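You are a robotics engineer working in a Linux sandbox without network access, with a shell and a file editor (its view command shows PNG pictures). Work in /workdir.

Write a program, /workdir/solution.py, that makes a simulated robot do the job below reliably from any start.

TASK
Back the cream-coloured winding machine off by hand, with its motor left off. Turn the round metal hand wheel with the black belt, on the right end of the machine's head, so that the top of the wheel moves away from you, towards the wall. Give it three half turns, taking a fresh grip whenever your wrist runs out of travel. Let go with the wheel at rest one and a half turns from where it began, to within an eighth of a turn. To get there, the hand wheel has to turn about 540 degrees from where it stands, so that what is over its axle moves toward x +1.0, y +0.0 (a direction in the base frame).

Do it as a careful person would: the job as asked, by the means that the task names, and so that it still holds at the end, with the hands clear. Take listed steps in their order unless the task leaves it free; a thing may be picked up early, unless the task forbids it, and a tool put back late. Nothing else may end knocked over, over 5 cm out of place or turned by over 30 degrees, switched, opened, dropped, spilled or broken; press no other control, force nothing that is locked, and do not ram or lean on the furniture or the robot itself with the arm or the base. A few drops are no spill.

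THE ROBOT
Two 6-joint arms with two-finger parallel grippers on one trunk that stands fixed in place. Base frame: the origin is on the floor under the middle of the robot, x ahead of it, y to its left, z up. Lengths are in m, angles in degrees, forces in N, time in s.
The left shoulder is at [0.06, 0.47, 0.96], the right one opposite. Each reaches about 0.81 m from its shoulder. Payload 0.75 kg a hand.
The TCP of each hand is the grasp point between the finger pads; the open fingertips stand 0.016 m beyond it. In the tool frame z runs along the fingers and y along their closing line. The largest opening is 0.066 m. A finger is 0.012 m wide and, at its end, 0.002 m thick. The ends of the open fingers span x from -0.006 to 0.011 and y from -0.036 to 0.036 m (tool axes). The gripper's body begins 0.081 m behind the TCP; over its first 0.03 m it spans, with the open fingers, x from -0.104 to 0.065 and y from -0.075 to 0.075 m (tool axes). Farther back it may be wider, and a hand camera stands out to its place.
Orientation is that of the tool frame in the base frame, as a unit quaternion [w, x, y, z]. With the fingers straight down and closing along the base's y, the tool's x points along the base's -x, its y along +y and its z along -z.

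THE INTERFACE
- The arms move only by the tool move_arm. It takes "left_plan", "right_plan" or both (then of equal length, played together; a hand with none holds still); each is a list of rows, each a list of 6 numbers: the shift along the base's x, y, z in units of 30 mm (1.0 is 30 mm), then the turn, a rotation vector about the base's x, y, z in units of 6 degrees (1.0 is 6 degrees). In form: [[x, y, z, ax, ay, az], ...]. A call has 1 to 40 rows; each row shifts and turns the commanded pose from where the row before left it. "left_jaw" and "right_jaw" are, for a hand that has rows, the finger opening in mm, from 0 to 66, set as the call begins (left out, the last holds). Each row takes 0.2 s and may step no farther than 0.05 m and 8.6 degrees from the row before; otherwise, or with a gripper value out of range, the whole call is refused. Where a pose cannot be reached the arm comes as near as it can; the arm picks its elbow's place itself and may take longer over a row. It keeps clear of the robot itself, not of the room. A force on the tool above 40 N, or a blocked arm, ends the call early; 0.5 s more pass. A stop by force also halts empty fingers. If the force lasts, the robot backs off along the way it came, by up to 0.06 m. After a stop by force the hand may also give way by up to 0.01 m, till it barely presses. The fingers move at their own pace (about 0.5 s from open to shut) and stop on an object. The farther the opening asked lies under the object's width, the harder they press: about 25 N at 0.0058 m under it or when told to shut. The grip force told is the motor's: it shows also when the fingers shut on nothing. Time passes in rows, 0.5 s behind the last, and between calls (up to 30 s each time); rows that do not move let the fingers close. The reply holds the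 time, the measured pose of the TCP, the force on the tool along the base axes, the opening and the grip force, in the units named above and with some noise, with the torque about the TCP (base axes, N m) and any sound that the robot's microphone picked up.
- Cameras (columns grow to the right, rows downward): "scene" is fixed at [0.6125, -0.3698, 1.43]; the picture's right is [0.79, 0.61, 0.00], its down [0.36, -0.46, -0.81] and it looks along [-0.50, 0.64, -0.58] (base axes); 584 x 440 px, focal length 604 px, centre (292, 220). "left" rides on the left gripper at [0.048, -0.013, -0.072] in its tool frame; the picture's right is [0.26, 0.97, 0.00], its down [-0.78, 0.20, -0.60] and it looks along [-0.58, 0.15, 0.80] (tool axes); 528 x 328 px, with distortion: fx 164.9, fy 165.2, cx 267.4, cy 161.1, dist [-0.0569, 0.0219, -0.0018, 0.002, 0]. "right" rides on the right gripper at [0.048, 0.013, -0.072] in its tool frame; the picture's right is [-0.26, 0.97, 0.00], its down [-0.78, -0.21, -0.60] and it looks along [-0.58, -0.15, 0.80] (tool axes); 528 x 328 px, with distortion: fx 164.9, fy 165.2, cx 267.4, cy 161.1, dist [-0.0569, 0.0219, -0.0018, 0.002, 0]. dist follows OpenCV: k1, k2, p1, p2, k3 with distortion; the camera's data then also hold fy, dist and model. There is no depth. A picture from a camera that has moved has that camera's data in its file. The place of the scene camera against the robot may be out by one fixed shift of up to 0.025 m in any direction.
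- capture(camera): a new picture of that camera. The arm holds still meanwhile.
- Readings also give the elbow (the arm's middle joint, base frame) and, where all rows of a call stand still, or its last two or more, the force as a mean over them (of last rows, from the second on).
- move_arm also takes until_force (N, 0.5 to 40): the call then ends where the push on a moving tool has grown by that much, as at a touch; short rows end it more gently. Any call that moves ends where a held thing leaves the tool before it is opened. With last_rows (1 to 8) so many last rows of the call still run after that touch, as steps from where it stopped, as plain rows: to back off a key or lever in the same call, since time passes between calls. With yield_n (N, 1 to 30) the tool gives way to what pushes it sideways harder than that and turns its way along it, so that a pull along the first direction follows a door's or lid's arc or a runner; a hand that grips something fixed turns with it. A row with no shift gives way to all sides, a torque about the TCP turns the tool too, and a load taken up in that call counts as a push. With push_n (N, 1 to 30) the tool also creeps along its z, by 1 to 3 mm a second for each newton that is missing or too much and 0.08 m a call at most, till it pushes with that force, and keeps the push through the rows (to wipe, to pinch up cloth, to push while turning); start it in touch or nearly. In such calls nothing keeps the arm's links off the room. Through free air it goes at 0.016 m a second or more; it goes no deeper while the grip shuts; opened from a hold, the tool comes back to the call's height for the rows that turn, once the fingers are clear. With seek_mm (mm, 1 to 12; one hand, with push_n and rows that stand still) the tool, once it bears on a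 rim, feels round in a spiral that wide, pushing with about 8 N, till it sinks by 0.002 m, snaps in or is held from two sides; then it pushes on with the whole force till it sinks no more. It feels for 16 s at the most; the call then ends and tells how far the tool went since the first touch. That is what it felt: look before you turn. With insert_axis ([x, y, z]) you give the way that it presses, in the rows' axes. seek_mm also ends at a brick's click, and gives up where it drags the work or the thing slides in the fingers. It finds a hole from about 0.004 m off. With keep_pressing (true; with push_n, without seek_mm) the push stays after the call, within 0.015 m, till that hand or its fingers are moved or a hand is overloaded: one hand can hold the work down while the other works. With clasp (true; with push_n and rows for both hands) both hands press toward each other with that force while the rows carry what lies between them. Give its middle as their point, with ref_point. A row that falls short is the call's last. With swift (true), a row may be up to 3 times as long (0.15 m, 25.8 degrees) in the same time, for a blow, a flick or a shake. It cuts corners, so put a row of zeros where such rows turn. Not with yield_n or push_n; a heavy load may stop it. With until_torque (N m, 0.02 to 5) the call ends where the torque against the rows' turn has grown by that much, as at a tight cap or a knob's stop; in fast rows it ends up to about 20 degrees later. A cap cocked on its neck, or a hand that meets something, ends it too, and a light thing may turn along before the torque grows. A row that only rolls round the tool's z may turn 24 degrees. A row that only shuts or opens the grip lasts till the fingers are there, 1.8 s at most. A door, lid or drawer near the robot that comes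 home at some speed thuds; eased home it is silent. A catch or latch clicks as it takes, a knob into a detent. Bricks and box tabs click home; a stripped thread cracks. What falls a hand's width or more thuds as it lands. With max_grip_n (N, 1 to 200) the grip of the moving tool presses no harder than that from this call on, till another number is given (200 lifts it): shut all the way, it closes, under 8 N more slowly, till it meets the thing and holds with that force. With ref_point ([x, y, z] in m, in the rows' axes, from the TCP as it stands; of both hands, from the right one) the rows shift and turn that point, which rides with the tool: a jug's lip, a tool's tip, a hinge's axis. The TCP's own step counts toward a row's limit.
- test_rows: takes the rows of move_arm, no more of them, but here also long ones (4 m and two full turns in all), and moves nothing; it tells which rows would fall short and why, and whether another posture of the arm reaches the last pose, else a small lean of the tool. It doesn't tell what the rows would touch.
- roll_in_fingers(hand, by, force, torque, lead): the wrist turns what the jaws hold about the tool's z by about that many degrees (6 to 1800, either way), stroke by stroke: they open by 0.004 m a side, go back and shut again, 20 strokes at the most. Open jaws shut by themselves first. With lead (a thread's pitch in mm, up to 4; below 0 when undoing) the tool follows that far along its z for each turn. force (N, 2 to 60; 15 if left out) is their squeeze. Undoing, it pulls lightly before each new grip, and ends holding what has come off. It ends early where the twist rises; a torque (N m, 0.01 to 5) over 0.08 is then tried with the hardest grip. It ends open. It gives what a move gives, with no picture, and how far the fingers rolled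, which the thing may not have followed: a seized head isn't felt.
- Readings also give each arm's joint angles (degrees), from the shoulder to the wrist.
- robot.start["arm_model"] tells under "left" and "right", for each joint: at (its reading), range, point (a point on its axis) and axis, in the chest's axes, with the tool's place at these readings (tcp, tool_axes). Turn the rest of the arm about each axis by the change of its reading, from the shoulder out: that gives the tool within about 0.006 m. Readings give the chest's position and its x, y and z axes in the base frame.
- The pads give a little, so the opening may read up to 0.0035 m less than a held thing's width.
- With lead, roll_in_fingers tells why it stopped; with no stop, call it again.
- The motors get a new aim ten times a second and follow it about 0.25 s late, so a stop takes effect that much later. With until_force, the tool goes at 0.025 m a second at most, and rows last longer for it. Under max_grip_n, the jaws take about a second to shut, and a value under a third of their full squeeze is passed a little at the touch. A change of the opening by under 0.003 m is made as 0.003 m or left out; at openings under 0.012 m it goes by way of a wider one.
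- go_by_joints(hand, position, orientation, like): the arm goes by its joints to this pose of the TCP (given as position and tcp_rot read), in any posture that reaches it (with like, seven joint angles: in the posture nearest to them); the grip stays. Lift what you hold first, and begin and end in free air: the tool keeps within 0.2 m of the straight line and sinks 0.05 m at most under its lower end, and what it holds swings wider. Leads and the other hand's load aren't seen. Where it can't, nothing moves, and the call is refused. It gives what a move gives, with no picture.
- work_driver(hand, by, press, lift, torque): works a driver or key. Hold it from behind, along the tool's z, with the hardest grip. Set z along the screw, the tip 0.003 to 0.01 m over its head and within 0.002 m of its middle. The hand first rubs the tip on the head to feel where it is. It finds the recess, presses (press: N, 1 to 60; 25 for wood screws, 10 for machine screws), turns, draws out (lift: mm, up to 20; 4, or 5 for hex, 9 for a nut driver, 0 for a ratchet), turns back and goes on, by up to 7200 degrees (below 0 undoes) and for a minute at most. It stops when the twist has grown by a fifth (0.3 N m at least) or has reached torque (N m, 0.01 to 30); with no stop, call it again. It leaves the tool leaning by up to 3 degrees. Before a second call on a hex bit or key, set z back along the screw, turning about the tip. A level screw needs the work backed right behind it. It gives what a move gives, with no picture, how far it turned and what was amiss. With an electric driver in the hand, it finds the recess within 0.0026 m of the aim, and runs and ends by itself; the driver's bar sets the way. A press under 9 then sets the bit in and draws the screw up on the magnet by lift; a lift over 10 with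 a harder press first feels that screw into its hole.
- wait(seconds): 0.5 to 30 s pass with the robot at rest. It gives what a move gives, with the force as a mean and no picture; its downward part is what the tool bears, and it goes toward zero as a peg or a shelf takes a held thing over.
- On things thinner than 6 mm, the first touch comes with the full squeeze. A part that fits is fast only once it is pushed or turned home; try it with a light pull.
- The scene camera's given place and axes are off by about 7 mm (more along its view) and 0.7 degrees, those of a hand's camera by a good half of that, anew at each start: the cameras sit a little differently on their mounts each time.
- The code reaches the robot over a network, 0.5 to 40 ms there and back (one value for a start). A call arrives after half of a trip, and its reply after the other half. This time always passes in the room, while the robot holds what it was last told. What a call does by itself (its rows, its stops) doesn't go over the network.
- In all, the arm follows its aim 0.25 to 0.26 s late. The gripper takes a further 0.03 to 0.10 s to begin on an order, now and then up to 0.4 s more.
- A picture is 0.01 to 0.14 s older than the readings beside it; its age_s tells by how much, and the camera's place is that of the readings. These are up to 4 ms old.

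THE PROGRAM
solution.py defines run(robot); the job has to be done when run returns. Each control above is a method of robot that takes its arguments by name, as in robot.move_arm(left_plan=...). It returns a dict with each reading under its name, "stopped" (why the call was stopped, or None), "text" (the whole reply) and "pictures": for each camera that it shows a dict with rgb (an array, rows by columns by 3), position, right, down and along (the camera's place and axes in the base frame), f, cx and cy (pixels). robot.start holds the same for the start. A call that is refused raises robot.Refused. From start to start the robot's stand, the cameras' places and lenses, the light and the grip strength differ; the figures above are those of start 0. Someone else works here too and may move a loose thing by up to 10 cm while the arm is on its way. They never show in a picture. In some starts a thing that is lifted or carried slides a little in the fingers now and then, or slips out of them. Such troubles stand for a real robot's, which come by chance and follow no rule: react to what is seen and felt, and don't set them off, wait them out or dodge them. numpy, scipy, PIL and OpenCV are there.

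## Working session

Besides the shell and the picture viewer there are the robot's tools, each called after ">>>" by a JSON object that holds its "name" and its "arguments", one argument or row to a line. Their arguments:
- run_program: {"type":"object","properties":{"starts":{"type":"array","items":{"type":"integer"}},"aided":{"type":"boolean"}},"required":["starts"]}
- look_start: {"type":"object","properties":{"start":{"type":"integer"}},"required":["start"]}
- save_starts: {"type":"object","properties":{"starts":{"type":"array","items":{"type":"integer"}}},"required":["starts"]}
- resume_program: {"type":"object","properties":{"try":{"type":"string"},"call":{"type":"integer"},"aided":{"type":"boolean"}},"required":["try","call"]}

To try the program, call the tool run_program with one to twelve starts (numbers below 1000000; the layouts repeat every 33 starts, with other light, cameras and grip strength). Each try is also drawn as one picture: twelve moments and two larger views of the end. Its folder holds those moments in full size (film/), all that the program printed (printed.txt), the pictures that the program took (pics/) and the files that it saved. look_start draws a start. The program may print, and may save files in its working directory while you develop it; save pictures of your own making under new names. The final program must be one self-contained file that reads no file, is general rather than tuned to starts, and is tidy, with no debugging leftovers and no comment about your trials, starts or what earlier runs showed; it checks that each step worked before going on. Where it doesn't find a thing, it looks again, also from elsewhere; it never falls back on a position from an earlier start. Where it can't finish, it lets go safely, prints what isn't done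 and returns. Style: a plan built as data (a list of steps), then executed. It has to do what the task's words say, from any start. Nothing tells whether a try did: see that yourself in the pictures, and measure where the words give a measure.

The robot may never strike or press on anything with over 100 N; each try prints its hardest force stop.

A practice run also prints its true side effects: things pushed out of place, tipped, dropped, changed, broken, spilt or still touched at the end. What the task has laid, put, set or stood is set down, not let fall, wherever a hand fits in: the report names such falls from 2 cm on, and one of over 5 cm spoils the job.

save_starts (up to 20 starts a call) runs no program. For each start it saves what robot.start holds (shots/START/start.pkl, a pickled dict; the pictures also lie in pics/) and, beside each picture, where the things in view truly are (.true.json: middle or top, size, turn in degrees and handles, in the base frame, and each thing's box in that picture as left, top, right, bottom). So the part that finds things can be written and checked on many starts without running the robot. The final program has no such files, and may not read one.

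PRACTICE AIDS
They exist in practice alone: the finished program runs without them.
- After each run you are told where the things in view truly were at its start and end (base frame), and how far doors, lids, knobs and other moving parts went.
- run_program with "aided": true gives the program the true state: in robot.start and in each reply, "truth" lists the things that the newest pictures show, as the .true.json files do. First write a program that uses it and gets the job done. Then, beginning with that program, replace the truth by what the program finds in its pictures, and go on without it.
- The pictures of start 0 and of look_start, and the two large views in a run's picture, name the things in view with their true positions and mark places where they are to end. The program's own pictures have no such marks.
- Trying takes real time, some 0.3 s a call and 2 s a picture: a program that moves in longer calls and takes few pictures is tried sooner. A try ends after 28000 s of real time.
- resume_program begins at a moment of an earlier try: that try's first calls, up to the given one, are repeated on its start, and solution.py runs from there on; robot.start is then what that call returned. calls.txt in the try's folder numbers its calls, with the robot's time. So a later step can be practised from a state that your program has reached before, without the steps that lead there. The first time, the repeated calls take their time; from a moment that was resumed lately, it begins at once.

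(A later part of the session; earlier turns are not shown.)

>>> {"name": "run_program", "arguments": {
  "starts": [200,201,202,203,204,205,206,207,208,209,210,211]
}}

```text
start 200: the program ran to its end; ended at 172 s after 96 calls; force stops 0; side effects: none; picture: runs/013_start200/film.png
truly, at the start (base frame, m): hand wheel middle [0.45, 0.01, 0.835], turned to 0.0 degrees (shut 0.0, open 360.0); tape measure middle [0.58, 0.012, 0.951], turned -82.0 degrees; short hex bolt middle [0.597, 0.116, 0.929], turned 87.0 degrees; long hex bolt middle [0.6, 0.183, 0.929], turned 93.0 degrees; red parts tray middle [0.6, 0.149, 0.944], turned -87.0 degrees; medium hex bolt middle [0.601, 0.149, 0.929], turned -90.0 degrees; pliers middle [0.623, -0.183, 0.926], turned -70.0 degrees; short hammer middle [0.59, 0.292, 0.935], turned -90.0 degrees
truly, at the end (base frame, m): hand wheel middle [0.45, 0.01, 0.835], turned to -542.1 degrees (shut 0.0, open 360.0); pliers middle [0.623, -0.183, 0.926], turned -70.0 degrees; tape measure middle [0.58, 0.012, 0.951], turned -82.0 degrees; tape measure middle [0.675, 0.03, 0.951], turned -80.0 degrees; short hex bolt middle [0.597, 0.116, 0.929], turned 87.0 degrees; red parts tray middle [0.6, 0.149, 0.944], turned -87.0 degrees; medium hex bolt middle [0.601, 0.149, 0.929], turned -90.0 degrees; long hex bolt middle [0.6, 0.183, 0.929], turned 93.0 degrees; short hammer middle [0.59, 0.292, 0.935], turned -90.0 degrees
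truly, parts that move: hand wheel turns from 0 (shut) to 360 (open) degrees: 0 at the start, -542.1 to 0 on the way, -542.1 at the end; bit case snap lid turns from 0 (shut) to 100 (open) degrees: -0 at the start, -0 to -0 on the way, -0 at the end
The wheel is turned by 540 degrees.

start 201: the program ran to its end; ended at 166 s after 94 calls; force stops 0; side effects: none; picture: runs/013_start201/film.png
truly, at the start (base frame, m): hand wheel middle [0.45, -0.04, 0.835], turned to 0.0 degrees (shut 0.0, open 360.0); tape measure middle [0.58, -0.038, 0.951], turned -82.0 degrees; short hex bolt middle [0.597, 0.066, 0.929], turned 87.0 degrees; pliers middle [0.623, -0.233, 0.926], turned -70.0 degrees; long hex bolt middle [0.6, 0.133, 0.929], turned 93.0 degrees; red parts tray middle [0.6, 0.099, 0.944], turned -87.0 degrees; medium hex bolt middle [0.601, 0.099, 0.929], turned -90.0 degrees; short hammer middle [0.59, 0.242, 0.935], turned -90.0 degrees; tape measure middle [0.675, -0.02, 0.951], turned -80.0 degrees
truly, at the end (base frame, m): hand wheel middle [0.45, -0.04, 0.835], turned to -542.3 degrees (shut 0.0, open 360.0); tape measure middle [0.58, -0.038, 0.951], turned -82.0 degrees; tape measure middle [0.675, -0.02, 0.951], turned -80.0 degrees; short hex bolt middle [0.597, 0.066, 0.929], turned 87.0 degrees; red parts tray middle [0.6, 0.099, 0.944], turned -87.0 degrees; medium hex bolt middle [0.601, 0.099, 0.929], turned -90.0 degrees; long hex bolt middle [0.6, 0.133, 0.929], turned 93.0 degrees; short hammer middle [0.59, 0.242, 0.935], turned -90.0 degrees
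truly, parts that move: hand wheel turns from 0 (shut) to 360 (open) degrees: 0 at the start, -542.3 to 0 on the way, -542.3 at the end; bit case snap lid turns from 0 (shut) to 100 (open) degrees: -0 at the start, -0 to -0 on the way, -0 at the end
The wheel is turned by 540 degrees.

start 202: the program ran to its end; ended at 170 s after 97 calls; force stops 0; side effects: none; picture: runs/013_start202/film.png
truly, at the start (base frame, m): hand wheel middle [0.4, 0.06, 0.835], turned to 0.0 degrees (shut 0.0, open 360.0); tape measure middle [0.53, 0.062, 0.951], turned -82.0 degrees; short hex bolt middle [0.547, 0.166, 0.929], turned 87.0 degrees; pliers middle [0.573, -0.133, 0.926], turned -70.0 degrees; red parts tray middle [0.55, 0.199, 0.944], turned -87.0 degrees; long hex bolt middle [0.55, 0.233, 0.929], turned 93.0 degrees; medium hex bolt middle [0.551, 0.199, 0.929], turned -90.0 degrees; tape measure middle [0.625, 0.08, 0.951], turned -80.0 degrees; short hammer middle [0.54, 0.342, 0.935], turned -90.0 degrees
truly, at the end (base frame, m): hand wheel middle [0.4, 0.06, 0.835], turned to -542.4 degrees (shut 0.0, open 360.0); pliers middle [0.573, -0.133, 0.926], turned -70.0 degrees; tape measure middle [0.53, 0.062, 0.951], turned -82.0 degrees; tape measure middle [0.625, 0.08, 0.951], turned -80.0 degrees; short hex bolt middle [0.547, 0.166, 0.929], turned 87.0 degrees; red parts tray middle [0.55, 0.199, 0.944], turned -87.0 degrees; medium hex bolt middle [0.551, 0.199, 0.929], turned -90.0 degrees; long hex bolt middle [0.55, 0.233, 0.929], turned 93.0 degrees; short hammer middle [0.54, 0.342, 0.935], turned -90.0 degrees
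truly, parts that move: hand wheel turns from 0 (shut) to 360 (open) degrees: 0 at the start, -542.4 to 0 on the way, -542.4 at the end; bit case snap lid turns from 0 (shut) to 100 (open) degrees: -0 at the start, -0 to -0 on the way, -0 at the end
The wheel is turned by 540 degrees.

start 203: the program ran to its end; ended at 164 s after 94 calls; force stops 0; side effects: none; picture: runs/013_start203/film.png
truly, at the start (base frame, m): hand wheel middle [0.4, 0.01, 0.835], turned to 0.0 degrees (shut 0.0, open 360.0); tape measure middle [0.53, 0.012, 0.951], turned -82.0 degrees; short hex bolt middle [0.547, 0.116, 0.929], turned 87.0 degrees; long hex bolt middle [0.55, 0.183, 0.929], turned 93.0 degrees; red parts tray middle [0.55, 0.149, 0.944], turned -87.0 degrees; medium hex bolt middle [0.551, 0.149, 0.929], turned -90.0 degrees; pliers middle [0.573, -0.183, 0.926], turned -70.0 degrees; short hammer middle [0.54, 0.292, 0.935], turned -90.0 degrees; tape measure middle [0.625, 0.03, 0.951], turned -80.0 degrees
truly, at the end (base frame, m): hand wheel middle [0.4, 0.01, 0.835], turned to -541.4 degrees (shut 0.0, open 360.0); pliers middle [0.573, -0.183, 0.926], turned -70.0 degrees; tape measure middle [0.53, 0.012, 0.951], turned -82.0 degrees; tape measure middle [0.625, 0.03, 0.951], turned -80.0 degrees; short hex bolt middle [0.547, 0.116, 0.929], turned 87.0 degrees; long hex bolt middle [0.55, 0.183, 0.929], turned 93.0 degrees; red parts tray middle [0.55, 0.149, 0.944], turned -87.0 degrees; medium hex bolt middle [0.551, 0.149, 0.929], turned -90.0 degrees; short hammer middle [0.54, 0.292, 0.935], turned -90.0 degrees
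truly, parts that move: hand wheel turns from 0 (shut) to 360 (open) degrees: 0 at the start, -541.4 to 0 on the way, -541.4 at the end; bit case snap lid turns from 0 (shut) to 100 (open) degrees: -0 at the start, -0 to -0 on the way, -0 at the end
The wheel is turned by 540 degrees.

start 204: the program ran to its end; ended at 183 s after 107 calls; force stops 0; side effects: none; picture: runs/013_start204/film.png
truly, at the start (base frame, m): hand wheel middle [0.45, 0.01, 0.835], turned to 0.0 degrees (shut 0.0, open 360.0); tape measure middle [0.58, 0.012, 0.951], turned -82.0 degrees; short hex bolt middle [0.597, 0.116, 0.929], turned 87.0 degrees; long hex bolt middle [0.6, 0.183, 0.929], turned 93.0 degrees; red parts tray middle [0.6, 0.149, 0.944], turned -87.0 degrees; medium hex bolt middle [0.601, 0.149, 0.929], turned -90.0 degrees; pliers middle [0.623, -0.184, 0.926], turned -70.0 degrees; short hammer middle [0.59, 0.292, 0.935], turned -90.0 degrees; tape measure middle [0.675, 0.03, 0.951], turned -80.0 degrees
truly, at the end (base frame, m): hand wheel middle [0.45, 0.01, 0.835], turned to -541.3 degrees (shut 0.0, open 360.0); tape measure middle [0.58, 0.012, 0.951], turned -82.0 degrees; tape measure middle [0.675, 0.03, 0.951], turned -80.0 degrees; short hex bolt middle [0.597, 0.116, 0.929], turned 87.0 degrees; red parts tray middle [0.6, 0.149, 0.944], turned -87.0 degrees; medium hex bolt middle [0.601, 0.149, 0.929], turned -90.0 degrees; long hex bolt middle [0.6, 0.183, 0.929], turned 93.0 degrees; short hammer middle [0.59, 0.292, 0.935], turned -90.0 degrees
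truly, parts that move: hand wheel turns from 0 (shut) to 360 (open) degrees: 0 at the start, -541.3 to 0 on the way, -541.3 at the end; bit case snap lid turns from 0 (shut) to 100 (open) degrees: -0 at the start, -0 to -0 on the way, -0 at the end
The wheel is turned by 539 degrees.

start 205: the program ran to its end; ended at 175 s after 96 calls; force stops 0; side effects: none; picture: runs/013_start205/film.png
truly, at the start (base frame, m): hand wheel middle [0.45, -0.04, 0.835], turned to 0.0 degrees (shut 0.0, open 360.0); short hex bolt middle [0.597, 0.066, 0.929], turned 87.0 degrees; long hex bolt middle [0.6, 0.133, 0.929], turned 93.0 degrees; tape measure middle [0.58, -0.038, 0.951], turned -82.0 degrees; red parts tray middle [0.6, 0.099, 0.944], turned -87.0 degrees; medium hex bolt middle [0.601, 0.099, 0.929], turned -90.0 degrees; short hammer middle [0.59, 0.242, 0.935], turned -90.0 degrees; pliers middle [0.623, -0.234, 0.926], turned -70.0 degrees
truly, at the end (base frame, m): hand wheel middle [0.45, -0.04, 0.835], turned to -540.1 degrees (shut 0.0, open 360.0); pliers middle [0.623, -0.234, 0.926], turned -70.0 degrees; tape measure middle [0.58, -0.038, 0.951], turned -82.0 degrees; tape measure middle [0.675, -0.02, 0.951], turned -80.0 degrees; short hex bolt middle [0.597, 0.066, 0.929], turned 87.0 degrees; red parts tray middle [0.6, 0.099, 0.944], turned -87.0 degrees; medium hex bolt middle [0.601, 0.099, 0.929], turned -90.0 degrees; long hex bolt middle [0.6, 0.133, 0.929], turned 93.0 degrees; short hammer middle [0.59, 0.242, 0.935], turned -90.0 degrees
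truly, parts that move: hand wheel turns from 0 (shut) to 360 (open) degrees: 0 at the start, -540.1 to 0 on the way, -540.1 at the end; bit case snap lid turns from 0 (shut) to 100 (open) degrees: -0 at the start, -0 to -0 on the way, -0 at the end
The wheel is turned by 540 degrees.

start 206: the program ran to its end; ended at 167 s after 93 calls; force stops 0; side effects: none; picture: runs/013_start206/film.png
truly, at the start (base frame, m): hand wheel middle [0.4, 0.06, 0.835], turned to 0.0 degrees (shut 0.0, open 360.0); short hex bolt middle [0.547, 0.166, 0.929], turned 87.0 degrees; tape measure middle [0.53, 0.062, 0.951], turned -82.0 degrees; long hex bolt middle [0.55, 0.233, 0.929], turned 93.0 degrees; red parts tray middle [0.55, 0.199, 0.944], turned -87.0 degrees; medium hex bolt middle [0.551, 0.199, 0.929], turned -90.0 degrees; pliers middle [0.573, -0.134, 0.926], turned -70.0 degrees; short hammer middle [0.54, 0.342, 0.935], turned -90.0 degrees; tape measure middle [0.625, 0.08, 0.951], turned -80.0 degrees; bit case snap lid middle [0.634, 0.385, 0.969], turned to -0.0 degrees (shut 0.0, open 100.0); rivet set box middle [0.705, 0.303, 1.018], turned -90.0 degrees; red bit case middle [0.637, 0.385, 0.941], turned -90.0 degrees; long measuring tape middle [0.555, 0.505, 0.95], turned -10.0 degrees
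truly, at the end (base frame, m): hand wheel middle [0.4, 0.06, 0.835], turned to -541.1 degrees (shut 0.0, open 360.0); pliers middle [0.573, -0.134, 0.926], turned -70.0 degrees; tape measure middle [0.53, 0.062, 0.951], turned -82.0 degrees; short hex bolt middle [0.547, 0.166, 0.929], turned 87.0 degrees; long hex bolt middle [0.55, 0.233, 0.929], turned 93.0 degrees; red parts tray middle [0.55, 0.199, 0.944], turned -87.0 degrees; medium hex bolt middle [0.551, 0.199, 0.929], turned -90.0 degrees; tape measure middle [0.625, 0.08, 0.951], turned -80.0 degrees; short hammer middle [0.54, 0.342, 0.935], turned -90.0 degrees; bit case snap lid middle [0.634, 0.385, 0.969], turned to -0.0 degrees (shut 0.0, open 100.0); rivet set box middle [0.705, 0.303, 1.018], turned -90.0 degrees; red bit case middle [0.637, 0.385, 0.941], turned -90.0 degrees; long measuring tape middle [0.555, 0.505, 0.95], turned -10.0 degrees
truly, parts that move: hand wheel turns from 0 (shut) to 360 (open) degrees: 0 at the start, -541.1 to 0 on the way, -541.1 at the end; bit case snap lid turns from 0 (shut) to 100 (open) degrees: -0 at the start, -0 to -0 on the way, -0 at the end
The wheel is turned by 540 degrees.

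start 207: the program ran to its end; ended at 167 s after 95 calls; force stops 0; side effects: none; picture: runs/013_start207/film.png
truly, at the start (base frame, m): hand wheel middle [0.4, 0.01, 0.835], turned to 0.0 degrees (shut 0.0, open 360.0); tape measure middle [0.53, 0.012, 0.951], turned -82.0 degrees; short hex bolt middle [0.547, 0.116, 0.929], turned 87.0 degrees; long hex bolt middle [0.55, 0.183, 0.929], turned 93.0 degrees; red parts tray middle [0.55, 0.149, 0.944], turned -87.0 degrees; medium hex bolt middle [0.551, 0.149, 0.929], turned -90.0 degrees; pliers middle [0.573, -0.184, 0.926], turned -70.0 degrees; short hammer middle [0.54, 0.292, 0.935], turned -90.0 degrees; tape measure middle [0.625, 0.03, 0.951], turned -80.0 degrees
truly, at the end (base frame, m): hand wheel middle [0.4, 0.01, 0.835], turned to -540.1 degrees (shut 0.0, open 360.0); tape measure middle [0.53, 0.012, 0.951], turned -82.0 degrees; tape measure middle [0.625, 0.03, 0.951], turned -80.0 degrees; short hex bolt middle [0.547, 0.116, 0.929], turned 87.0 degrees; long hex bolt middle [0.55, 0.183, 0.929], turned 93.0 degrees; red parts tray middle [0.55, 0.149, 0.944], turned -87.0 degrees; medium hex bolt middle [0.551, 0.149, 0.929], turned -90.0 degrees; short hammer middle [0.54, 0.292, 0.935], turned -90.0 degrees
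truly, parts that move: hand wheel turns from 0 (shut) to 360 (open) degrees: 0 at the start, -540.1 to 0 on the way, -540.1 at the end; bit case snap lid turns from 0 (shut) to 100 (open) degrees: -0 at the start, -0 to -0 on the way, -0 at the end
The wheel is turned by 539 degrees.

start 208: the program ran to its end; ended at 169 s after 94 calls; force stops 0; side effects: none; picture: runs/013_start208/film.png
truly, at the start (base frame, m): hand wheel middle [0.45, 0.01, 0.835], turned to 0.0 degrees (shut 0.0, open 360.0); tape measure middle [0.58, 0.012, 0.951], turned -82.0 degrees; short hex bolt middle [0.597, 0.116, 0.929], turned 87.0 degrees; long hex bolt middle [0.6, 0.183, 0.929], turned 93.0 degrees; red parts tray middle [0.6, 0.149, 0.944], turned -87.0 degrees; medium hex bolt middle [0.601, 0.149, 0.929], turned -90.0 degrees; pliers middle [0.623, -0.183, 0.926], turned -70.0 degrees; short hammer middle [0.59, 0.292, 0.935], turned -90.0 degrees
truly, at the end (base frame, m): hand wheel middle [0.45, 0.01, 0.835], turned to -540.4 degrees (shut 0.0, open 360.0); pliers middle [0.623, -0.183, 0.926], turned -70.0 degrees; tape measure middle [0.58, 0.012, 0.951], turned -82.0 degrees; tape measure middle [0.675, 0.03, 0.951], turned -80.0 degrees; short hex bolt middle [0.597, 0.116, 0.929], turned 87.0 degrees; red parts tray middle [0.6, 0.149, 0.944], turned -87.0 degrees; medium hex bolt middle [0.601, 0.149, 0.929], turned -90.0 degrees; long hex bolt middle [0.6, 0.183, 0.929], turned 93.0 degrees; short hammer middle [0.59, 0.292, 0.935], turned -90.0 degrees
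truly, parts that move: hand wheel turns from 0 (shut) to 360 (open) degrees: 0 at the start, -540.4 to 0 on the way, -540.4 at the end; bit case snap lid turns from 0 (shut) to 100 (open) degrees: -0 at the start, -0 to -0 on the way, -0 at the end
The wheel is turned by 540 degrees.

start 209: the program ran to its end; ended at 173 s after 100 calls; force stops 0; side effects: none; picture: runs/013_start209/film.png
truly, at the start (base frame, m): hand wheel middle [0.45, -0.04, 0.835], turned to 0.0 degrees (shut 0.0, open 360.0); short hex bolt middle [0.597, 0.066, 0.929], turned 87.0 degrees; tape measure middle [0.58, -0.038, 0.951], turned -82.0 degrees; long hex bolt middle [0.6, 0.133, 0.929], turned 93.0 degrees; red parts tray middle [0.6, 0.099, 0.944], turned -87.0 degrees; medium hex bolt middle [0.601, 0.099, 0.929], turned -90.0 degrees; short hammer middle [0.59, 0.242, 0.935], turned -90.0 degrees; pliers middle [0.623, -0.233, 0.926], turned -70.0 degrees
truly, at the end (base frame, m): hand wheel middle [0.45, -0.04, 0.835], turned to -540.8 degrees (shut 0.0, open 360.0); pliers middle [0.623, -0.233, 0.926], turned -70.0 degrees; tape measure middle [0.58, -0.038, 0.951], turned -82.0 degrees; tape measure middle [0.675, -0.02, 0.951], turned -80.0 degrees; short hex bolt middle [0.597, 0.066, 0.929], turned 87.0 degrees; red parts tray middle [0.6, 0.099, 0.944], turned -87.0 degrees; medium hex bolt middle [0.601, 0.099, 0.929], turned -90.0 degrees; long hex bolt middle [0.6, 0.133, 0.929], turned 93.0 degrees; short hammer middle [0.59, 0.242, 0.935], turned -90.0 degrees
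truly, parts that move: hand wheel turns from 0 (shut) to 360 (open) degrees: 0 at the start, -540.8 to 0 on the way, -540.8 at the end; bit case snap lid turns from 0 (shut) to 100 (open) degrees: -0 at the start, -0 to -0 on the way, -0 at the end
The wheel is turned by 540 degrees.

start 210: the program ran to its end; ended at 172 s after 95 calls; force stops 0; side effects: none; picture: runs/013_start210/film.png
truly, at the start (base frame, m): hand wheel middle [0.4, 0.06, 0.835], turned to 0.0 degrees (shut 0.0, open 360.0); short hex bolt middle [0.547, 0.166, 0.929], turned 87.0 degrees; tape measure middle [0.53, 0.062, 0.951], turned -82.0 degrees; long hex bolt middle [0.55, 0.233, 0.929], turned 93.0 degrees; red parts tray middle [0.55, 0.199, 0.944], turned -87.0 degrees; medium hex bolt middle [0.551, 0.199, 0.929], turned -90.0 degrees; pliers middle [0.573, -0.134, 0.926], turned -70.0 degrees; short hammer middle [0.54, 0.342, 0.935], turned -90.0 degrees; tape measure middle [0.625, 0.08, 0.951], turned -80.0 degrees; bit case snap lid middle [0.634, 0.385, 0.969], turned to -0.0 degrees (shut 0.0, open 100.0); rivet set box middle [0.705, 0.303, 1.018], turned -90.0 degrees; red bit case middle [0.637, 0.385, 0.941], turned -90.0 degrees; long measuring tape middle [0.555, 0.505, 0.95], turned -10.0 degrees
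truly, at the end (base frame, m): hand wheel middle [0.4, 0.06, 0.835], turned to -542.8 degrees (shut 0.0, open 360.0); pliers middle [0.573, -0.134, 0.926], turned -70.0 degrees; tape measure middle [0.53, 0.062, 0.951], turned -82.0 degrees; short hex bolt middle [0.547, 0.166, 0.929], turned 87.0 degrees; long hex bolt middle [0.55, 0.233, 0.929], turned 93.0 degrees; red parts tray middle [0.55, 0.199, 0.944], turned -87.0 degrees; medium hex bolt middle [0.551, 0.199, 0.929], turned -90.0 degrees; tape measure middle [0.625, 0.08, 0.951], turned -80.0 degrees; short hammer middle [0.54, 0.342, 0.935], turned -90.0 degrees; bit case snap lid middle [0.634, 0.385, 0.969], turned to -0.0 degrees (shut 0.0, open 100.0); rivet set box middle [0.705, 0.303, 1.018], turned -90.0 degrees; red bit case middle [0.637, 0.385, 0.941], turned -90.0 degrees; long measuring tape middle [0.555, 0.505, 0.95], turned -10.0 degrees
truly, parts that move: hand wheel turns from 0 (shut) to 360 (open) degrees: 0 at the start, -542.8 to 0 on the way, -542.8 at the end; bit case snap lid turns from 0 (shut) to 100 (open) degrees: -0 at the start, -0 to -0 on the way, -0 at the end
The wheel is turned by 540 degrees.

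start 211: the program ran to its end; ended at 183 s after 105 calls; force stops 0; side effects: none; picture: runs/013_start211/film.png
truly, at the start (base frame, m): hand wheel middle [0.4, 0.01, 0.835], turned to 0.0 degrees (shut 0.0, open 360.0); tape measure middle [0.53, 0.012, 0.951], turned -82.0 degrees; short hex bolt middle [0.547, 0.116, 0.929], turned 87.0 degrees; long hex bolt middle [0.55, 0.183, 0.929], turned 93.0 degrees; red parts tray middle [0.55, 0.149, 0.944], turned -87.0 degrees; medium hex bolt middle [0.551, 0.149, 0.929], turned -90.0 degrees; pliers middle [0.573, -0.183, 0.926], turned -70.0 degrees; short hammer middle [0.54, 0.292, 0.935], turned -90.0 degrees; tape measure middle [0.625, 0.03, 0.951], turned -80.0 degrees
truly, at the end (base frame, m): hand wheel middle [0.4, 0.01, 0.835], turned to -538.1 degrees (shut 0.0, open 360.0); pliers middle [0.573, -0.183, 0.926], turned -70.0 degrees; tape measure middle [0.53, 0.012, 0.951], turned -82.0 degrees; tape measure middle [0.625, 0.03, 0.951], turned -80.0 degrees; short hex bolt middle [0.547, 0.116, 0.929], turned 87.0 degrees; long hex bolt middle [0.55, 0.183, 0.929], turned 93.0 degrees; red parts tray middle [0.55, 0.149, 0.944], turned -87.0 degrees; medium hex bolt middle [0.551, 0.149, 0.929], turned -90.0 degrees; short hammer middle [0.54, 0.292, 0.935], turned -90.0 degrees
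truly, parts that move: hand wheel turns from 0 (shut) to 360 (open) degrees: 0 at the start, -538.1 to 0.1 on the way, -538.1 at the end; bit case snap lid turns from 0 (shut) to 100 (open) degrees: -0 at the start, -0 to -0 on the way, -0 at the end
The wheel is turned by 539 degrees.
```

```bash
cd /workdir; ls runs | tail -15; cat part1.py part2.py | cmp - solution.py && echo same; wc -l solution.py; for s in 200 204 211; do echo == $s; cut -c1-150 runs/013_start$s/calls.txt | head -90; cat runs/013_start$s/printed.txt | head -30; done
```

```text
012_start7
012_start8
012_start9
013_start200
013_start201
013_start202
013_start203
013_start204
013_start205
013_start206
013_start207
013_start208
013_start209
013_start210
013_start211
same
502 solution.py
== 200
1 1.6 s move_arm
2 3.9 s move_arm
3 8.4 s go_by_joints
4 10.7 s move_arm
5 10.8 s capture
6 13.2 s move_arm
7 15.9 s move_arm
8 15.9 s capture
9 18.1 s move_arm
10 18.1 s capture
11 22.2 s move_arm
12 22.2 s capture
13 24.4 s move_arm
14 24.4 s capture
15 26.5 s move_arm
16 26.6 s capture
17 28.7 s move_arm
18 28.8 s capture
19 29.0 s capture
20 31.3 s move_arm
21 41.9 s wait
22 41.9 s capture
23 43.4 s move_arm
24 44.6 s move_arm
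25 45.7 s move_arm
26 45.7 s capture
27 48.1 s move_arm
28 49.2 s move_arm
29 50.3 s move_arm
30 52.1 s move_arm
31 54.2 s move_arm
32 56.4 s move_arm
33 58.5 s move_arm
34 60.2 s move_arm
35 61.6 s move_arm
36 62.7 s move_arm
37 66.8 s move_arm
38 66.9 s capture
39 68.6 s move_arm
40 69.7 s move_arm
41 71.5 s move_arm
42 73.6 s move_arm
43 75.7 s move_arm
44 77.9 s move_arm
45 79.6 s move_arm
46 80.9 s move_arm
47 82.1 s move_arm
48 86.2 s move_arm
49 86.2 s capture
50 88.1 s move_arm
51 89.2 s move_arm
52 90.4 s move_arm
53 92.1 s move_arm
54 94.2 s move_arm
55 96.4 s move_arm
56 98.5 s move_arm
57 100.3 s move_arm
58 101.6 s move_arm
59 102.8 s move_arm
60 106.9 s move_arm
61 106.9 s capture
62 108.8 s move_arm
63 110.0 s move_arm
64 111.7 s move_arm
65 113.8 s move_arm
66 116.0 s move_arm
67 118.1 s move_arm
68 119.8 s move_arm
69 121.2 s move_arm
70 122.3 s move_arm
71 126.5 s move_arm
72 126.5 s capture
73 128.2 s move_arm
74 129.3 s move_arm
75 131.0 s move_arm
76 133.2 s move_arm
77 135.3 s move_arm
78 137.4 s move_arm
79 139.2 s move_arm
80 140.5 s move_arm
81 141.7 s move_arm
82 145.8 s move_arm
83 145.8 s capture
84 147.7 s move_arm
85 148.8 s move_arm
86 150.6 s move_arm
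87 152.7 s move_arm
88 154.8 s move_arm
89 157.0 s move_arm
90 158.7 s move_arm
The wheel is turned by 540 degrees.
== 204
1 1.6 s move_arm
2 3.9 s move_arm
3 8.3 s go_by_joints
4 10.7 s move_arm
5 10.7 s capture
6 12.7 s move_arm
7 15.5 s move_arm
8 15.5 s capture
9 17.5 s move_arm
10 17.6 s capture
11 21.7 s move_arm
12 21.7 s capture
13 23.8 s move_arm
14 23.8 s capture
15 25.9 s move_arm
16 26.0 s capture
17 28.1 s move_arm
18 28.1 s capture
19 28.4 s capture
20 30.7 s move_arm
21 41.2 s wait
22 41.2 s capture
23 42.7 s move_arm
24 43.8 s move_arm
25 44.9 s move_arm
26 45.0 s capture
27 47.2 s move_arm
28 48.4 s move_arm
29 50.1 s move_arm
30 52.2 s move_arm
31 54.3 s move_arm
32 56.5 s move_arm
33 58.2 s move_arm
34 59.5 s move_arm
35 60.6 s move_arm
36 64.8 s move_arm
37 64.8 s capture
38 66.3 s move_arm
39 67.4 s move_arm
40 68.6 s move_arm
41 70.3 s move_arm
42 72.4 s move_arm
43 74.5 s move_arm
44 76.7 s move_arm
45 78.4 s move_arm
46 79.7 s move_arm
47 80.8 s move_arm
48 85.0 s move_arm
49 85.0 s capture
50 86.5 s move_arm
51 87.7 s move_arm
52 89.4 s move_arm
53 91.5 s move_arm
54 93.6 s move_arm
55 95.8 s move_arm
56 97.5 s move_arm
57 98.8 s move_arm
58 99.9 s move_arm
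59 104.1 s move_arm
60 104.1 s capture
61 105.8 s move_arm
62 107.0 s move_arm
63 108.7 s move_arm
64 110.8 s move_arm
65 112.9 s move_arm
66 115.1 s move_arm
67 117.6 s move_arm
68 119.0 s move_arm
69 120.1 s move_arm
70 121.2 s move_arm
71 125.3 s move_arm
72 125.3 s capture
73 127.1 s move_arm
74 128.2 s move_arm
75 129.8 s move_arm
76 131.1 s move_arm
77 132.2 s move_arm
78 133.3 s move_arm
79 134.4 s move_arm
80 134.5 s capture
81 136.1 s move_arm
82 137.3 s move_arm
83 139.0 s move_arm
84 141.1 s move_arm
85 143.2 s move_arm
86 145.4 s move_arm
87 147.1 s move_arm
88 148.4 s move_arm
89 149.5 s move_arm
90 150.7 s move_arm
The wheel is turned by 539 degrees.
== 211
1 1.5 s move_arm
2 3.8 s move_arm
3 8.3 s go_by_joints
4 10.4 s move_arm
5 10.5 s capture
6 13.2 s move_arm
7 15.9 s move_arm
8 15.9 s capture
9 18.0 s move_arm
10 18.1 s capture
11 22.2 s move_arm
12 22.2 s capture
13 24.4 s move_arm
14 24.4 s capture
15 26.5 s move_arm
16 26.6 s capture
17 28.7 s move_arm
18 28.7 s capture
19 30.8 s move_arm
20 30.8 s capture
21 34.2 s move_arm
22 34.2 s capture
23 36.3 s move_arm
24 36.4 s capture
25 39.7 s move_arm
26 39.7 s capture
27 40.0 s capture
28 42.2 s move_arm
29 52.7 s wait
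30 52.7 s capture
31 54.2 s move_arm
32 55.4 s move_arm
33 56.5 s move_arm
34 56.5 s capture
35 58.8 s move_arm
36 60.0 s move_arm
37 61.7 s move_arm
38 63.8 s move_arm
39 65.8 s move_arm
40 67.9 s move_arm
41 69.7 s move_arm
42 71.0 s move_arm
43 72.1 s move_arm
44 73.3 s move_arm
45 77.2 s move_arm
46 77.2 s capture
47 79.1 s move_arm
48 80.3 s move_arm
49 82.0 s move_arm
50 84.1 s move_arm
51 86.3 s move_arm
52 88.5 s move_arm
53 90.2 s move_arm
54 91.6 s move_arm
55 92.7 s move_arm
56 96.9 s move_arm
57 96.9 s capture
58 98.6 s move_arm
59 99.7 s move_arm
60 101.4 s move_arm
61 103.6 s move_arm
62 105.7 s move_arm
63 107.8 s move_arm
64 109.6 s move_arm
65 110.9 s move_arm
66 112.0 s move_arm
67 116.0 s move_arm
68 116.0 s capture
69 117.7 s move_arm
70 118.8 s move_arm
71 120.5 s move_arm
72 122.7 s move_arm
73 124.8 s move_arm
74 127.0 s move_arm
75 128.7 s move_arm
76 130.0 s move_arm
77 131.2 s move_arm
78 135.3 s move_arm
79 135.3 s capture
80 137.0 s move_arm
81 138.1 s move_arm
82 139.3 s move_arm
83 141.0 s move_arm
84 143.1 s move_arm
85 145.3 s move_arm
86 147.4 s move_arm
87 149.1 s move_arm
88 150.5 s move_arm
89 151.6 s move_arm
90 152.8 s move_arm
The wheel is turned by 539 degrees.
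```

```bash
cd /workdir; cat solution.py
```

```text
"""Backs the winding machine off by one and a half turns of its hand wheel.

The right hand comes in level along the axle, pinches the wheel's hub and rolls its wrist. Between shelf and table the
wrist has room for little more than a quarter turn, so each half turn takes two grips. The wheel is plain all round, so
its turn is counted from the wrist's roll while the hub is held. Lengths are in m and angles in degrees.
"""
from collections import namedtuple
from contextlib import suppress
from itertools import product

import cv2
import numpy as np
from scipy.ndimage import map_coordinates
from scipy.optimize import least_squares
from scipy.spatial.transform import Rotation

# The wheel. A positive turn about AXLE, which points into the machine, takes the wheel's top toward +x.
AXLE, UP = np.array([0.0, 1.0, 0.0]), np.array([0.0, 0.0, 1.0])
# Its round edges as (radius, depth behind the shaft's end): shaft, hub, dish floor, inside and outside of the rim.
RINGS = np.array([[0.009, 0.0], [0.016, 0.0014], [0.048, 0.0153], [0.052, 0.0075], [0.0642, 0.0063]])
HUB_WIDTH = 2 * RINGS[1, 0]

# Support is the share of a model's lines that lies on edges of a picture. A wheel needs this much.
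WHEEL_SUPPORT = 0.55

# The hand, in tool axes. FINGER is the outline of a fingertip, with y counted from its pad.
FINGER = np.array([[0.0113, 0.0099, -0.001], [0.0074, 0.0008, 0.019],
                   [-0.0033, 0.001, 0.0194], [-0.0091, 0.0022, -0.0006]])
TIP_MIDDLE = np.array([0.001, 0.0, 0.019])
OPEN, SHUT = 66, 0

# Rolls of the hand: where its bulky side points, from straight up (0) by way of the robot (-90) to straight down.
ROLL_PASS, ROLL_GRIP = -90, -110
LOOKOUT_ROLLS = (-115, -98, -132, -180)
LONGEST_STROKE = 100
# Rounds of the camera's calibration: the rolls to take pictures at, and the support that the fingertips then need.
CALIBRATION = [((-10, -45, -80, -115), 0.8), ((-95, -25, -60, -130), 0.65)]

# Places of the hand's tip, from the shaft's end. The gap lies between the robot and the shelf.
LOOKOUTS = [(-0.04, -0.22, 0.2), (-0.06, -0.16, 0.22)]
ABOVE_GAP = (-0.035, -0.11, 0.19)
IN_GAP = (-0.02, -0.11, 0.02)
STAND_OFF = (0.0, -0.05, 0.0)
AT_HUB = (0.0, -0.008, 0.0)

# Depths of the fingertips behind the shaft's end: for a grip, at most (the wheel's face is near), and for rolling free.
GRIP_DEPTH, DEEPEST_GRIP, FREE_DEPTH = 0.005, 0.0085, 0.001
# How far the hub may lie off the fingertips' middle, across and along their closing line.
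OFF_CENTRE = np.array([0.004, 0.007])
# How far the hand would creep on after a move, as its joints' friction lets go.
CREEP = 0.0015

# Places of the TCP: free air for turning the wrist over, and a sweep along the bench for a wheel not seen so far.
FREE_AIR = np.array([0.33, -0.22, 1.16])
SWEEP = [np.array([0.36, y, 1.08]) for y in (-0.24, -0.14, -0.34)]
LEVEL_JOINTS = [20, 0, 0, 100, -80, -70, -60]

Wheel = namedtuple("Wheel", "point axle support")


class Trouble(Exception):
    """A step could not be done."""


def unit(v):
    return v / np.linalg.norm(v, axis=-1, keepdims=True)


# ---------------------------------------------------------------- seeing

class View:
    """A smoothed picture with its camera."""

    def __init__(self, picture):
        u, _, vt = np.linalg.svd([picture["right"], picture["down"], picture["along"]])
        self.axes = u @ vt
        self.origin = np.array(picture["position"], float)
        self.focal = np.array([picture["f"], picture.get("fy", picture["f"])], float)
        self.centre = np.array([picture["cx"], picture["cy"]], float)
        self.dist = np.array(picture.get("dist", np.zeros(5)), float)
        self.image = cv2.GaussianBlur(picture["rgb"].astype(np.float32) + 20, (0, 0), 0.8)

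    def project(self, points):
        p = (points - self.origin) @ self.axes.T
        x, y = p[..., 0] / p[..., 2], p[..., 1] / p[..., 2]
        k1, k2, p1, p2, k3 = self.dist
        r = x * x + y * y
        gain = 1 + r * (k1 + r * (k2 + r * k3))
        bent = [x * gain + 2 * p1 * x * y + p2 * (r + 2 * x * x), y * gain + p1 * (r + 2 * y * y) + 2 * p2 * x * y]
        return np.stack(bent, -1) * self.focal + self.centre

    def ray(self, pixel):
        flat = ((pixel - self.centre) / self.focal).reshape(1, 1, 2)
        return unit(np.append(cv2.undistortPoints(flat, np.eye(3), self.dist), 1) @ self.axes)

    def shows(self, pixels):
        return ((pixels > 2) & (pixels < np.array(self.image.shape[1::-1]) - 3)).all(-1)


def sample(image, pixels):
    """All channels of an image at these pixels, interpolated."""
    where = [pixels[..., 1], pixels[..., 0]]
    return np.stack([map_coordinates(plane, where, order=1, mode="nearest") for plane in np.moveaxis(image, 2, 0)], -1)


def normals_of(lines):
    """Unit normals along lines of pixels, shaped (..., point, 2)."""
    return unit(np.gradient(lines, axis=-2))[..., ::-1] * [1, -1]


def fit_lines(view, lines_for, guess, leeway):
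    """Pulls a model's lines onto the nearest edges. Gives its parameters and their support."""
    values = guess
    for reach in (3.0, 2.0, 1.5, 1.5):
        pixels = lines_for(values)
        normals = normals_of(pixels)
        steps = np.arange(-reach - 0.75, reach + 0.8, 0.25)
        across = sample(view.image, pixels[..., None, :] + normals[..., None, :] * steps[:, None])
        slope = np.linalg.norm(across[..., 4:, :] - across[..., :-4, :], axis=-1) / across.mean((-1, -2))[..., None]
        peaks = slope[..., 1:-1] * (slope[..., 1:-1] > np.maximum(slope[..., 2:], slope[..., :-2]))
        found = (peaks.max(-1) > 0.025) & view.shows(pixels)
        edges = pixels + normals * steps[3:-3][peaks.argmax(-1)][..., None]

        def misfit(v):
            return np.append(((lines_for(v) - edges) * normals).sum(-1)[found], (v - guess) / leeway)

        values = least_squares(misfit, values, loss="cauchy", f_scale=0.5, x_scale=leeway, max_nfev=12).x
    return values, np.sum(np.abs(misfit(values)[:-len(guess)]) < 0.7) / found.size


def ring_points(point, axle, count):
    """Points on the wheel's rings, shaped (..., ring, count, 3); point and axle may hold many guesses."""
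    side = unit(np.cross(axle, UP))
    frame = np.stack([side, np.cross(side, axle), axle], -2)
    angle = np.linspace(0, 2 * np.pi, count, endpoint=False)
    radius, depth = RINGS[:, :1], RINGS[:, 1:]
    local = np.stack(np.broadcast_arrays(radius * np.cos(angle), radius * np.sin(angle), depth), -1)
    return point[..., None, None, :] + local @ frame[..., None, :, :]


def edge_directions(view):
    """Cosine and sine of twice the normal's angle on the picture's edges, fading to zero beside them."""
    gx, gy = (cv2.Sobel(np.log(view.image), cv2.CV_32F, *order) / 8 for order in ((1, 0), (0, 1)))
    size = np.sqrt((gx * gx + gy * gy).sum(2)) + 1e-6
    crest = np.clip((size - cv2.GaussianBlur(size, (0, 0), 2.5)) / 0.012, 0, 1) / size ** 2
    return cv2.GaussianBlur(np.dstack([(gx * gx - gy * gy).sum(2) * crest, 2 * (gx * gy).sum(2) * crest]), (0, 0), 0.8)


def dark_spots(view):
    """Middle and area of every dark oval patch; any of them may be the shaft's end."""
    grey = np.log(view.image).mean(2)
    spots = {}
    for level in np.arange(grey.min() + 0.1, grey.max(), 0.06):
        outlines, nesting = cv2.findContours((grey < level).astype(np.uint8), cv2.RETR_CCOMP, cv2.CHAIN_APPROX_NONE)
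        for outline, links in zip(outlines, nesting[0]):
            m = cv2.moments(outline)
            if links[3] >= 0 or not 15 < m["m00"] < 1500:
                continue
            spread = np.sqrt(np.linalg.eigvalsh([[m["mu20"], m["mu11"]], [m["mu11"], m["mu02"]]]) / m["m00"])
            if m["m00"] > 0.97 * 4 * np.pi * spread.prod() and spread[1] < 3.5 * spread[0]:
                middle = (m["m10"] / m["m00"], m["m01"] / m["m00"])
                key = next((k for k in spots if np.abs(np.subtract(k, middle)).sum() < 2), middle)
                spots.setdefault(key, []).append([*middle, m["m00"] + len(outline) / 2])
    return [np.median(nested, axis=0) for nested in spots.values() if len(nested) > 1]


def find_wheel(view, axle, lean):
    """The wheel in a picture (the shaft's end, and the axle within about `lean` of the one given), or None."""
    directions = edge_directions(view)

    def score(points, axles):
        pixels = view.project(ring_points(points, axles, 40))
        nx, ny = np.moveaxis(normals_of(pixels), -1, 0)
        cos, sin = np.moveaxis(sample(directions, pixels), -1, 0)
        return ((cos * (nx * nx - ny * ny) + sin * 2 * nx * ny) * view.shows(pixels)).mean((-1, -2))

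    def leaning(by):
        return unit(axle + by @ np.array([[1.0, 0.0, 0.0], [0.0, 0.0, 1.0]]))

    sightlines = []
    for *middle, area in dark_spots(view):
        ray = view.ray(np.array(middle))
        shaft = view.project(ring_points(view.origin + 0.3 * ray, axle, 24)[0])
        distance = 0.3 * np.sqrt(cv2.contourArea(shaft.astype(np.float32)) / area)
        if ray @ axle > 0.2 and distance > 0.06:
            sightlines.append(view.origin + distance * np.geomspace(0.78, 1.28, 48)[:, None] * ray)
    span = np.radians(np.linspace(-lean, lean, 7))
    leans = np.array([(a, b) for a in span for b in span])
    wheels = []
    for points in sorted(sightlines, key=lambda p: -score(p, axle).max())[:3]:
        scores = score(points[:, None], leaning(leans)[None])
        i, j = np.unravel_index(scores.argmax(), scores.shape)
        values, support = fit_lines(view, lambda v: view.project(ring_points(v[:3], leaning(v[3:]), 72)),
                                    np.append(points[i], leans[j]), np.array([0.05, 0.05, 0.05, 0.1, 0.1]))
        if support > WHEEL_SUPPORT:
            wheels.append(Wheel(values[:3], leaning(values[3:]), support))
    return max(wheels, key=lambda w: w.support, default=None)


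def find_mount_shift(view, position, rotation, width):
    """The hand camera's shift from its given place (tool axes), by where it sees the fingertips, and its support."""
    share = np.linspace(0.12, 0.88, 14)[:, None]
    outline = FINGER + [0, width / 2, 0]
    sides = np.array([a + share * (b - a) for a, b in zip(outline, outline[1:])])
    both = np.concatenate([sides, sides[:, ::-1] * [1, -1, 1]])

    def lines_for(shift):
        return view.project(position + (both - shift[..., None, None, :]) @ rotation.as_matrix().T)

    span = np.linspace(-0.0195, 0.0195, 27)
    shifts = np.stack(np.meshgrid(span, span, span), -1).reshape(-1, 3)
    pixels = lines_for(shifts)
    inward = 1.5 * normals_of(pixels)
    red = np.log(view.image[..., :1])
    contrast = np.clip(sample(red, pixels - inward) - sample(red, pixels + inward), -0.4, 0.4).mean((1, 2, 3))
    return fit_lines(view, lines_for, shifts[contrast.argmax()], np.full(3, 0.02))


# ---------------------------------------------------------------- moving

def level_hand(axle, roll):
    """The tool's orientation with its fingers along the axle, at this roll."""
    up = unit(np.cross(np.cross(axle, UP), axle))
    upright = Rotation.from_matrix(np.column_stack([-up, np.cross(axle, -up), axle]))
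    return Rotation.from_rotvec(roll * axle, degrees=True) * upright


class Hand:
    """The right hand. Its joints are soft, so what it is told (aim) and where it is (reading) differ."""

    def __init__(self, robot):
        self.robot = robot
        self.reading = robot.start
        self.aim = self.rotation

    @property
    def position(self):
        return np.array(self.reading["right_position"])

    @property
    def rotation(self):
        return Rotation.from_quat(np.roll(self.reading["right_tcp_rot"], -1))

    @property
    def width(self):
        return self.reading["right_width"]

    def step(self, shift=(0, 0, 0), turn=Rotation.identity(), stride=0.02, rest=2, **options):
        """Shifts and turns the aim, then rests."""
        swing = turn.as_rotvec(degrees=True)
        count = int(min(40 - rest, 1 + max(np.linalg.norm(shift) // stride, np.linalg.norm(swing) // 6)))
        row = np.append(np.divide(shift, 0.03), swing / 6) / count
        self.reading = self.robot.move_arm(right_plan=[row.tolist()] * count + [[0.0] * 6] * rest, **options)
        if self.reading["stopped"]:
            self.aim = self.rotation
            raise Trouble(f"the hand was stopped ({self.reading['stopped']})")
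        self.aim = turn * self.aim

    def roll(self, by):
        """Turns the wrist's last joint alone."""
        self.step(turn=Rotation.from_rotvec(by * self.aim.apply([0, 0, 1]), degrees=True))

    def go(self, position, rotation, tolerance, stride=0.02):
        """Moves until the reading is at this pose, adding what sag and friction take away."""
        for _ in range(6):
            self.step(position - self.position, rotation * self.rotation.inv(), stride)
            if np.linalg.norm(position - self.position) < tolerance:
                return
        if np.linalg.norm(position - self.position) > 2 * tolerance:
            raise Trouble("the hand does not get where it is sent")

    def settle(self, seconds):
        self.reading = self.robot.wait(seconds=seconds)


# ---------------------------------------------------------------- the job

class Job:
    """The plan's actions, and what they have found out so far."""

    def __init__(self, robot):
        self.robot = robot
        self.hand = Hand(robot)
        self.wheel = None
        self.mount_shift = np.zeros(3)
        self.images = []
        self.grip_depth = GRIP_DEPTH
        self.correction = np.zeros(3)
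        self.in_gap = False
        self.turned = 0.0

    def capture(self, camera):
        return View(self.robot.capture(camera=camera)["pictures"][camera])

    def hand_view(self):
        view = self.capture("right")
        view.origin += self.hand.rotation.apply(self.mount_shift)
        self.images.append(view.image)
        return view

    def track(self, lean, leeway):
        """Finds the wheel anew, within `leeway` of where it was; if need be from other rolls of the wrist."""
        for aside in (0, 25, -20, 10):
            if aside:
                self.hand.roll(aside)
            wheel = find_wheel(self.hand_view(), self.wheel.axle, lean)
            if aside:
                self.hand.roll(-aside)
            if wheel and np.linalg.norm(wheel.point - self.wheel.point) < leeway:
                self.wheel = wheel
                return
        raise Trouble("the hand's camera has lost the wheel")

    def tips(self):
        """Where the fingertips' middle lies from the shaft's end, in tool axes: z is the depth."""
        return TIP_MIDDLE + self.hand.rotation.inv().apply(self.hand.position - self.wheel.point)

    def turn_between(self, first, second):
        return (second * first.inv()).as_rotvec(degrees=True) @ self.wheel.axle

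    def roll_to(self, roll):
        self.hand.roll(self.turn_between(self.hand.rotation, level_hand(self.wheel.axle, roll)))

    def place(self, offset, roll, tolerance, stride=0.02):
        """Brings the fingertips to a place by the shaft's end, pointing along the axle."""
        rotation = level_hand(self.wheel.axle, roll)
        askew = level_hand(self.wheel.axle, 0) * level_hand(AXLE, 0).inv()
        self.hand.go(self.wheel.point + askew.apply(offset) - rotation.apply(TIP_MIDDLE), rotation, tolerance, stride)

    def holds_hub(self):
        return abs(self.hand.width - HUB_WIDTH) < 0.005

    # Steps that bring the hand to the wheel.

    def survey(self):
        """Looks for the wheel with the scene camera; once more, if need be, with the hand out of the way."""
        self.wheel = find_wheel(View(self.robot.start["pictures"]["scene"]), AXLE, 3)
        self.hand.step(right_jaw=OPEN)
        self.hand.go(FREE_AIR, self.hand.rotation, 0.02)
        self.wheel = self.wheel or find_wheel(self.capture("scene"), AXLE, 3)

    def level_wrist(self):
        """Points the fingers along the axle, in the posture that leaves the wrist its roll."""
        rotation = level_hand(AXLE, ROLL_PASS)
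        self.hand.reading = self.robot.go_by_joints(hand="right", position=FREE_AIR.tolist(), like=LEVEL_JOINTS,
                                                    orientation=np.roll(rotation.as_quat(), 1).tolist())
        self.hand.aim = rotation
        if self.hand.reading["stopped"] or (rotation * self.hand.rotation.inv()).magnitude() > np.radians(10):
            raise Trouble("the wrist did not come level")

    def sight_wheel(self):
        """Finds the wheel with the hand's camera, from well above the shelf. At any one roll a finger may hide it."""
        lookouts = [self.wheel.point + offset for offset in LOOKOUTS] if self.wheel else []
        for position, roll in product(lookouts + SWEEP, LOOKOUT_ROLLS):
            self.hand.go(position, level_hand(AXLE, roll), 0.02)
            self.wheel = find_wheel(self.hand_view(), AXLE, 7.5)
            if self.wheel:
                return
        raise Trouble("no hand wheel is in sight")

    def descend(self):
        """Takes the hand down between robot and shelf, to face the wheel."""
        self.place(ABOVE_GAP, ROLL_PASS, 0.015)
        self.in_gap = True
        self.place(IN_GAP, ROLL_PASS, 0.012)
        self.track(lean=6, leeway=0.06)
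        self.place(STAND_OFF, ROLL_PASS, 0.006)
        self.track(lean=3, leeway=0.03)

    def calibrate(self):
        """Finds the camera's place on the hand. In the mean of many pictures only the fingers stay sharp."""
        for rolls, needed in CALIBRATION:
            for roll in rolls:
                self.roll_to(roll)
                view = self.hand_view()
            view.image = np.mean(self.images, axis=0)
            shift, support = find_mount_shift(view, self.hand.position, self.hand.rotation, self.hand.width)
            if support > needed:
                self.mount_shift = shift
                return
        raise Trouble("the hand's camera does not make out the fingertips")

    def approach(self):
        """Lines the fingers up just short of the hub, and once more when the joints have settled."""
        self.track(lean=3, leeway=0.04)
        self.place(AT_HUB, ROLL_GRIP, 0.004, stride=0.01)
        self.hand.settle(10)
        self.track(lean=2, leeway=0.015)
        self.place(AT_HUB, ROLL_GRIP, 0.004, stride=0.01)

    # Steps at the wheel.

    def reach_in(self):
        """Advances to the gripping depth, the last of it in short steps: the wheel's face lies just beyond."""
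        self.hand.step((self.grip_depth - self.tips()[2]) * self.wheel.axle, stride=0.003)
        for _ in range(3):
            short = self.grip_depth - self.tips()[2]
            if short < 0.0005:
                break
            self.hand.step(min(short, 0.0025) * self.wheel.axle)

    def let_go(self):
        """Opens the fingers and draws them back until they can roll without brushing the wheel."""
        self.hand.step(rest=4, right_jaw=OPEN)
        if self.hand.width < 0.06:
            raise Trouble("the fingers do not open")
        for _ in range(5):
            if self.tips()[2] < FREE_DEPTH + 0.001:
                return
            self.hand.step((FREE_DEPTH - self.tips()[2] - CREEP) * self.wheel.axle, stride=0.004)
        raise Trouble("the hand does not come away from the wheel")

    def reach_deeper(self):
        self.grip_depth = min(self.grip_depth + 0.0012, DEEPEST_GRIP)

    def take_hub(self):
        """Seats the open fingers round the hub and shuts them. Each seating makes up for what the last one was off."""
        for _ in range(7):
            self.hand.step(self.correction, stride=0.004)
            self.roll_to(ROLL_GRIP)
            self.track(lean=2, leeway=0.015)
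            if (np.abs(self.tips()[:2]) > 2 * OFF_CENTRE).any():
                self.place(AT_HUB, ROLL_GRIP, 0.004, stride=0.01)
            self.reach_in()
            self.correction = -0.6 * self.hand.rotation.apply(self.tips() * [1, 1, 0])
            if (np.abs(self.tips()[:2]) < OFF_CENTRE).all():
                self.hand.step(-CREEP * self.wheel.axle, rest=5, right_jaw=SHUT)
                if self.holds_hub():
                    return
                self.reach_deeper()
            self.let_go()
        raise Trouble("the fingers get no hold on the hub")

    def stroke(self, by):
        """Rolls the hub on, in parts, so that a lost hold leaves little of the count in doubt."""
        for _ in range(3):
            before = self.hand.rotation
            with suppress(Trouble):
                self.hand.roll(by / 3)
            rolled = self.turn_between(before, self.hand.rotation)
            if not self.holds_hub():
                self.turned += rolled / 2
                self.reach_deeper()
                return
            self.turned += rolled
            if self.hand.reading["stopped"]:
                return

    def turn_to(self, goal):
        """Turns the wheel on until it is `goal` from where it began, with a fresh grip for each stroke."""
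        for _ in range(5):
            left = goal - self.turned
            self.take_hub()
            self.stroke(left / np.ceil(left / LONGEST_STROKE))
            self.let_go()
            if goal - self.turned < 8:
                return
        raise Trouble("the wheel does not come round")

    def withdraw(self):
        """Opens the fingers and takes the hand out of the gap, the way it came."""
        self.hand.step(rest=4, right_jaw=OPEN)
        if self.in_gap:
            if self.tips()[2] > (STAND_OFF[1] + IN_GAP[1]) / 2:
                self.hand.step(0.012 * UP - 0.04 * self.wheel.axle, stride=0.008)
                self.roll_to(ROLL_PASS)
                self.place(IN_GAP, ROLL_PASS, 0.015)
            self.place(ABOVE_GAP, ROLL_PASS, 0.02)
            self.in_gap = False


# A step marked `always` is taken even after an earlier one has failed.
Step = namedtuple("Step", "name action arguments always", defaults=[(), False])

PLAN = [
    Step("survey the bench", Job.survey),
    Step("level the wrist", Job.level_wrist),
    Step("sight the wheel", Job.sight_wheel),
    Step("come down in front of the wheel", Job.descend),
    Step("calibrate the hand's camera", Job.calibrate),
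    Step("approach the hub", Job.approach),
    Step("first half turn", Job.turn_to, (180,)),
    Step("second half turn", Job.turn_to, (360,)),
    Step("third half turn", Job.turn_to, (540,)),
    Step("take the hand clear", Job.withdraw, always=True),
]


def run(robot):
    job = Job(robot)
    undone = []
    for step in PLAN:
        if undone and not step.always:
            undone.append(step.name)
            continue
        try:
            step.action(job, *step.arguments)
        except (Trouble, robot.Refused) as trouble:
            undone.append(f"{step.name} ({trouble})")
    print(f"The wheel is turned by {job.turned:.0f} degrees.")
    if undone:
        print("Not done:", "; ".join(undone))
```

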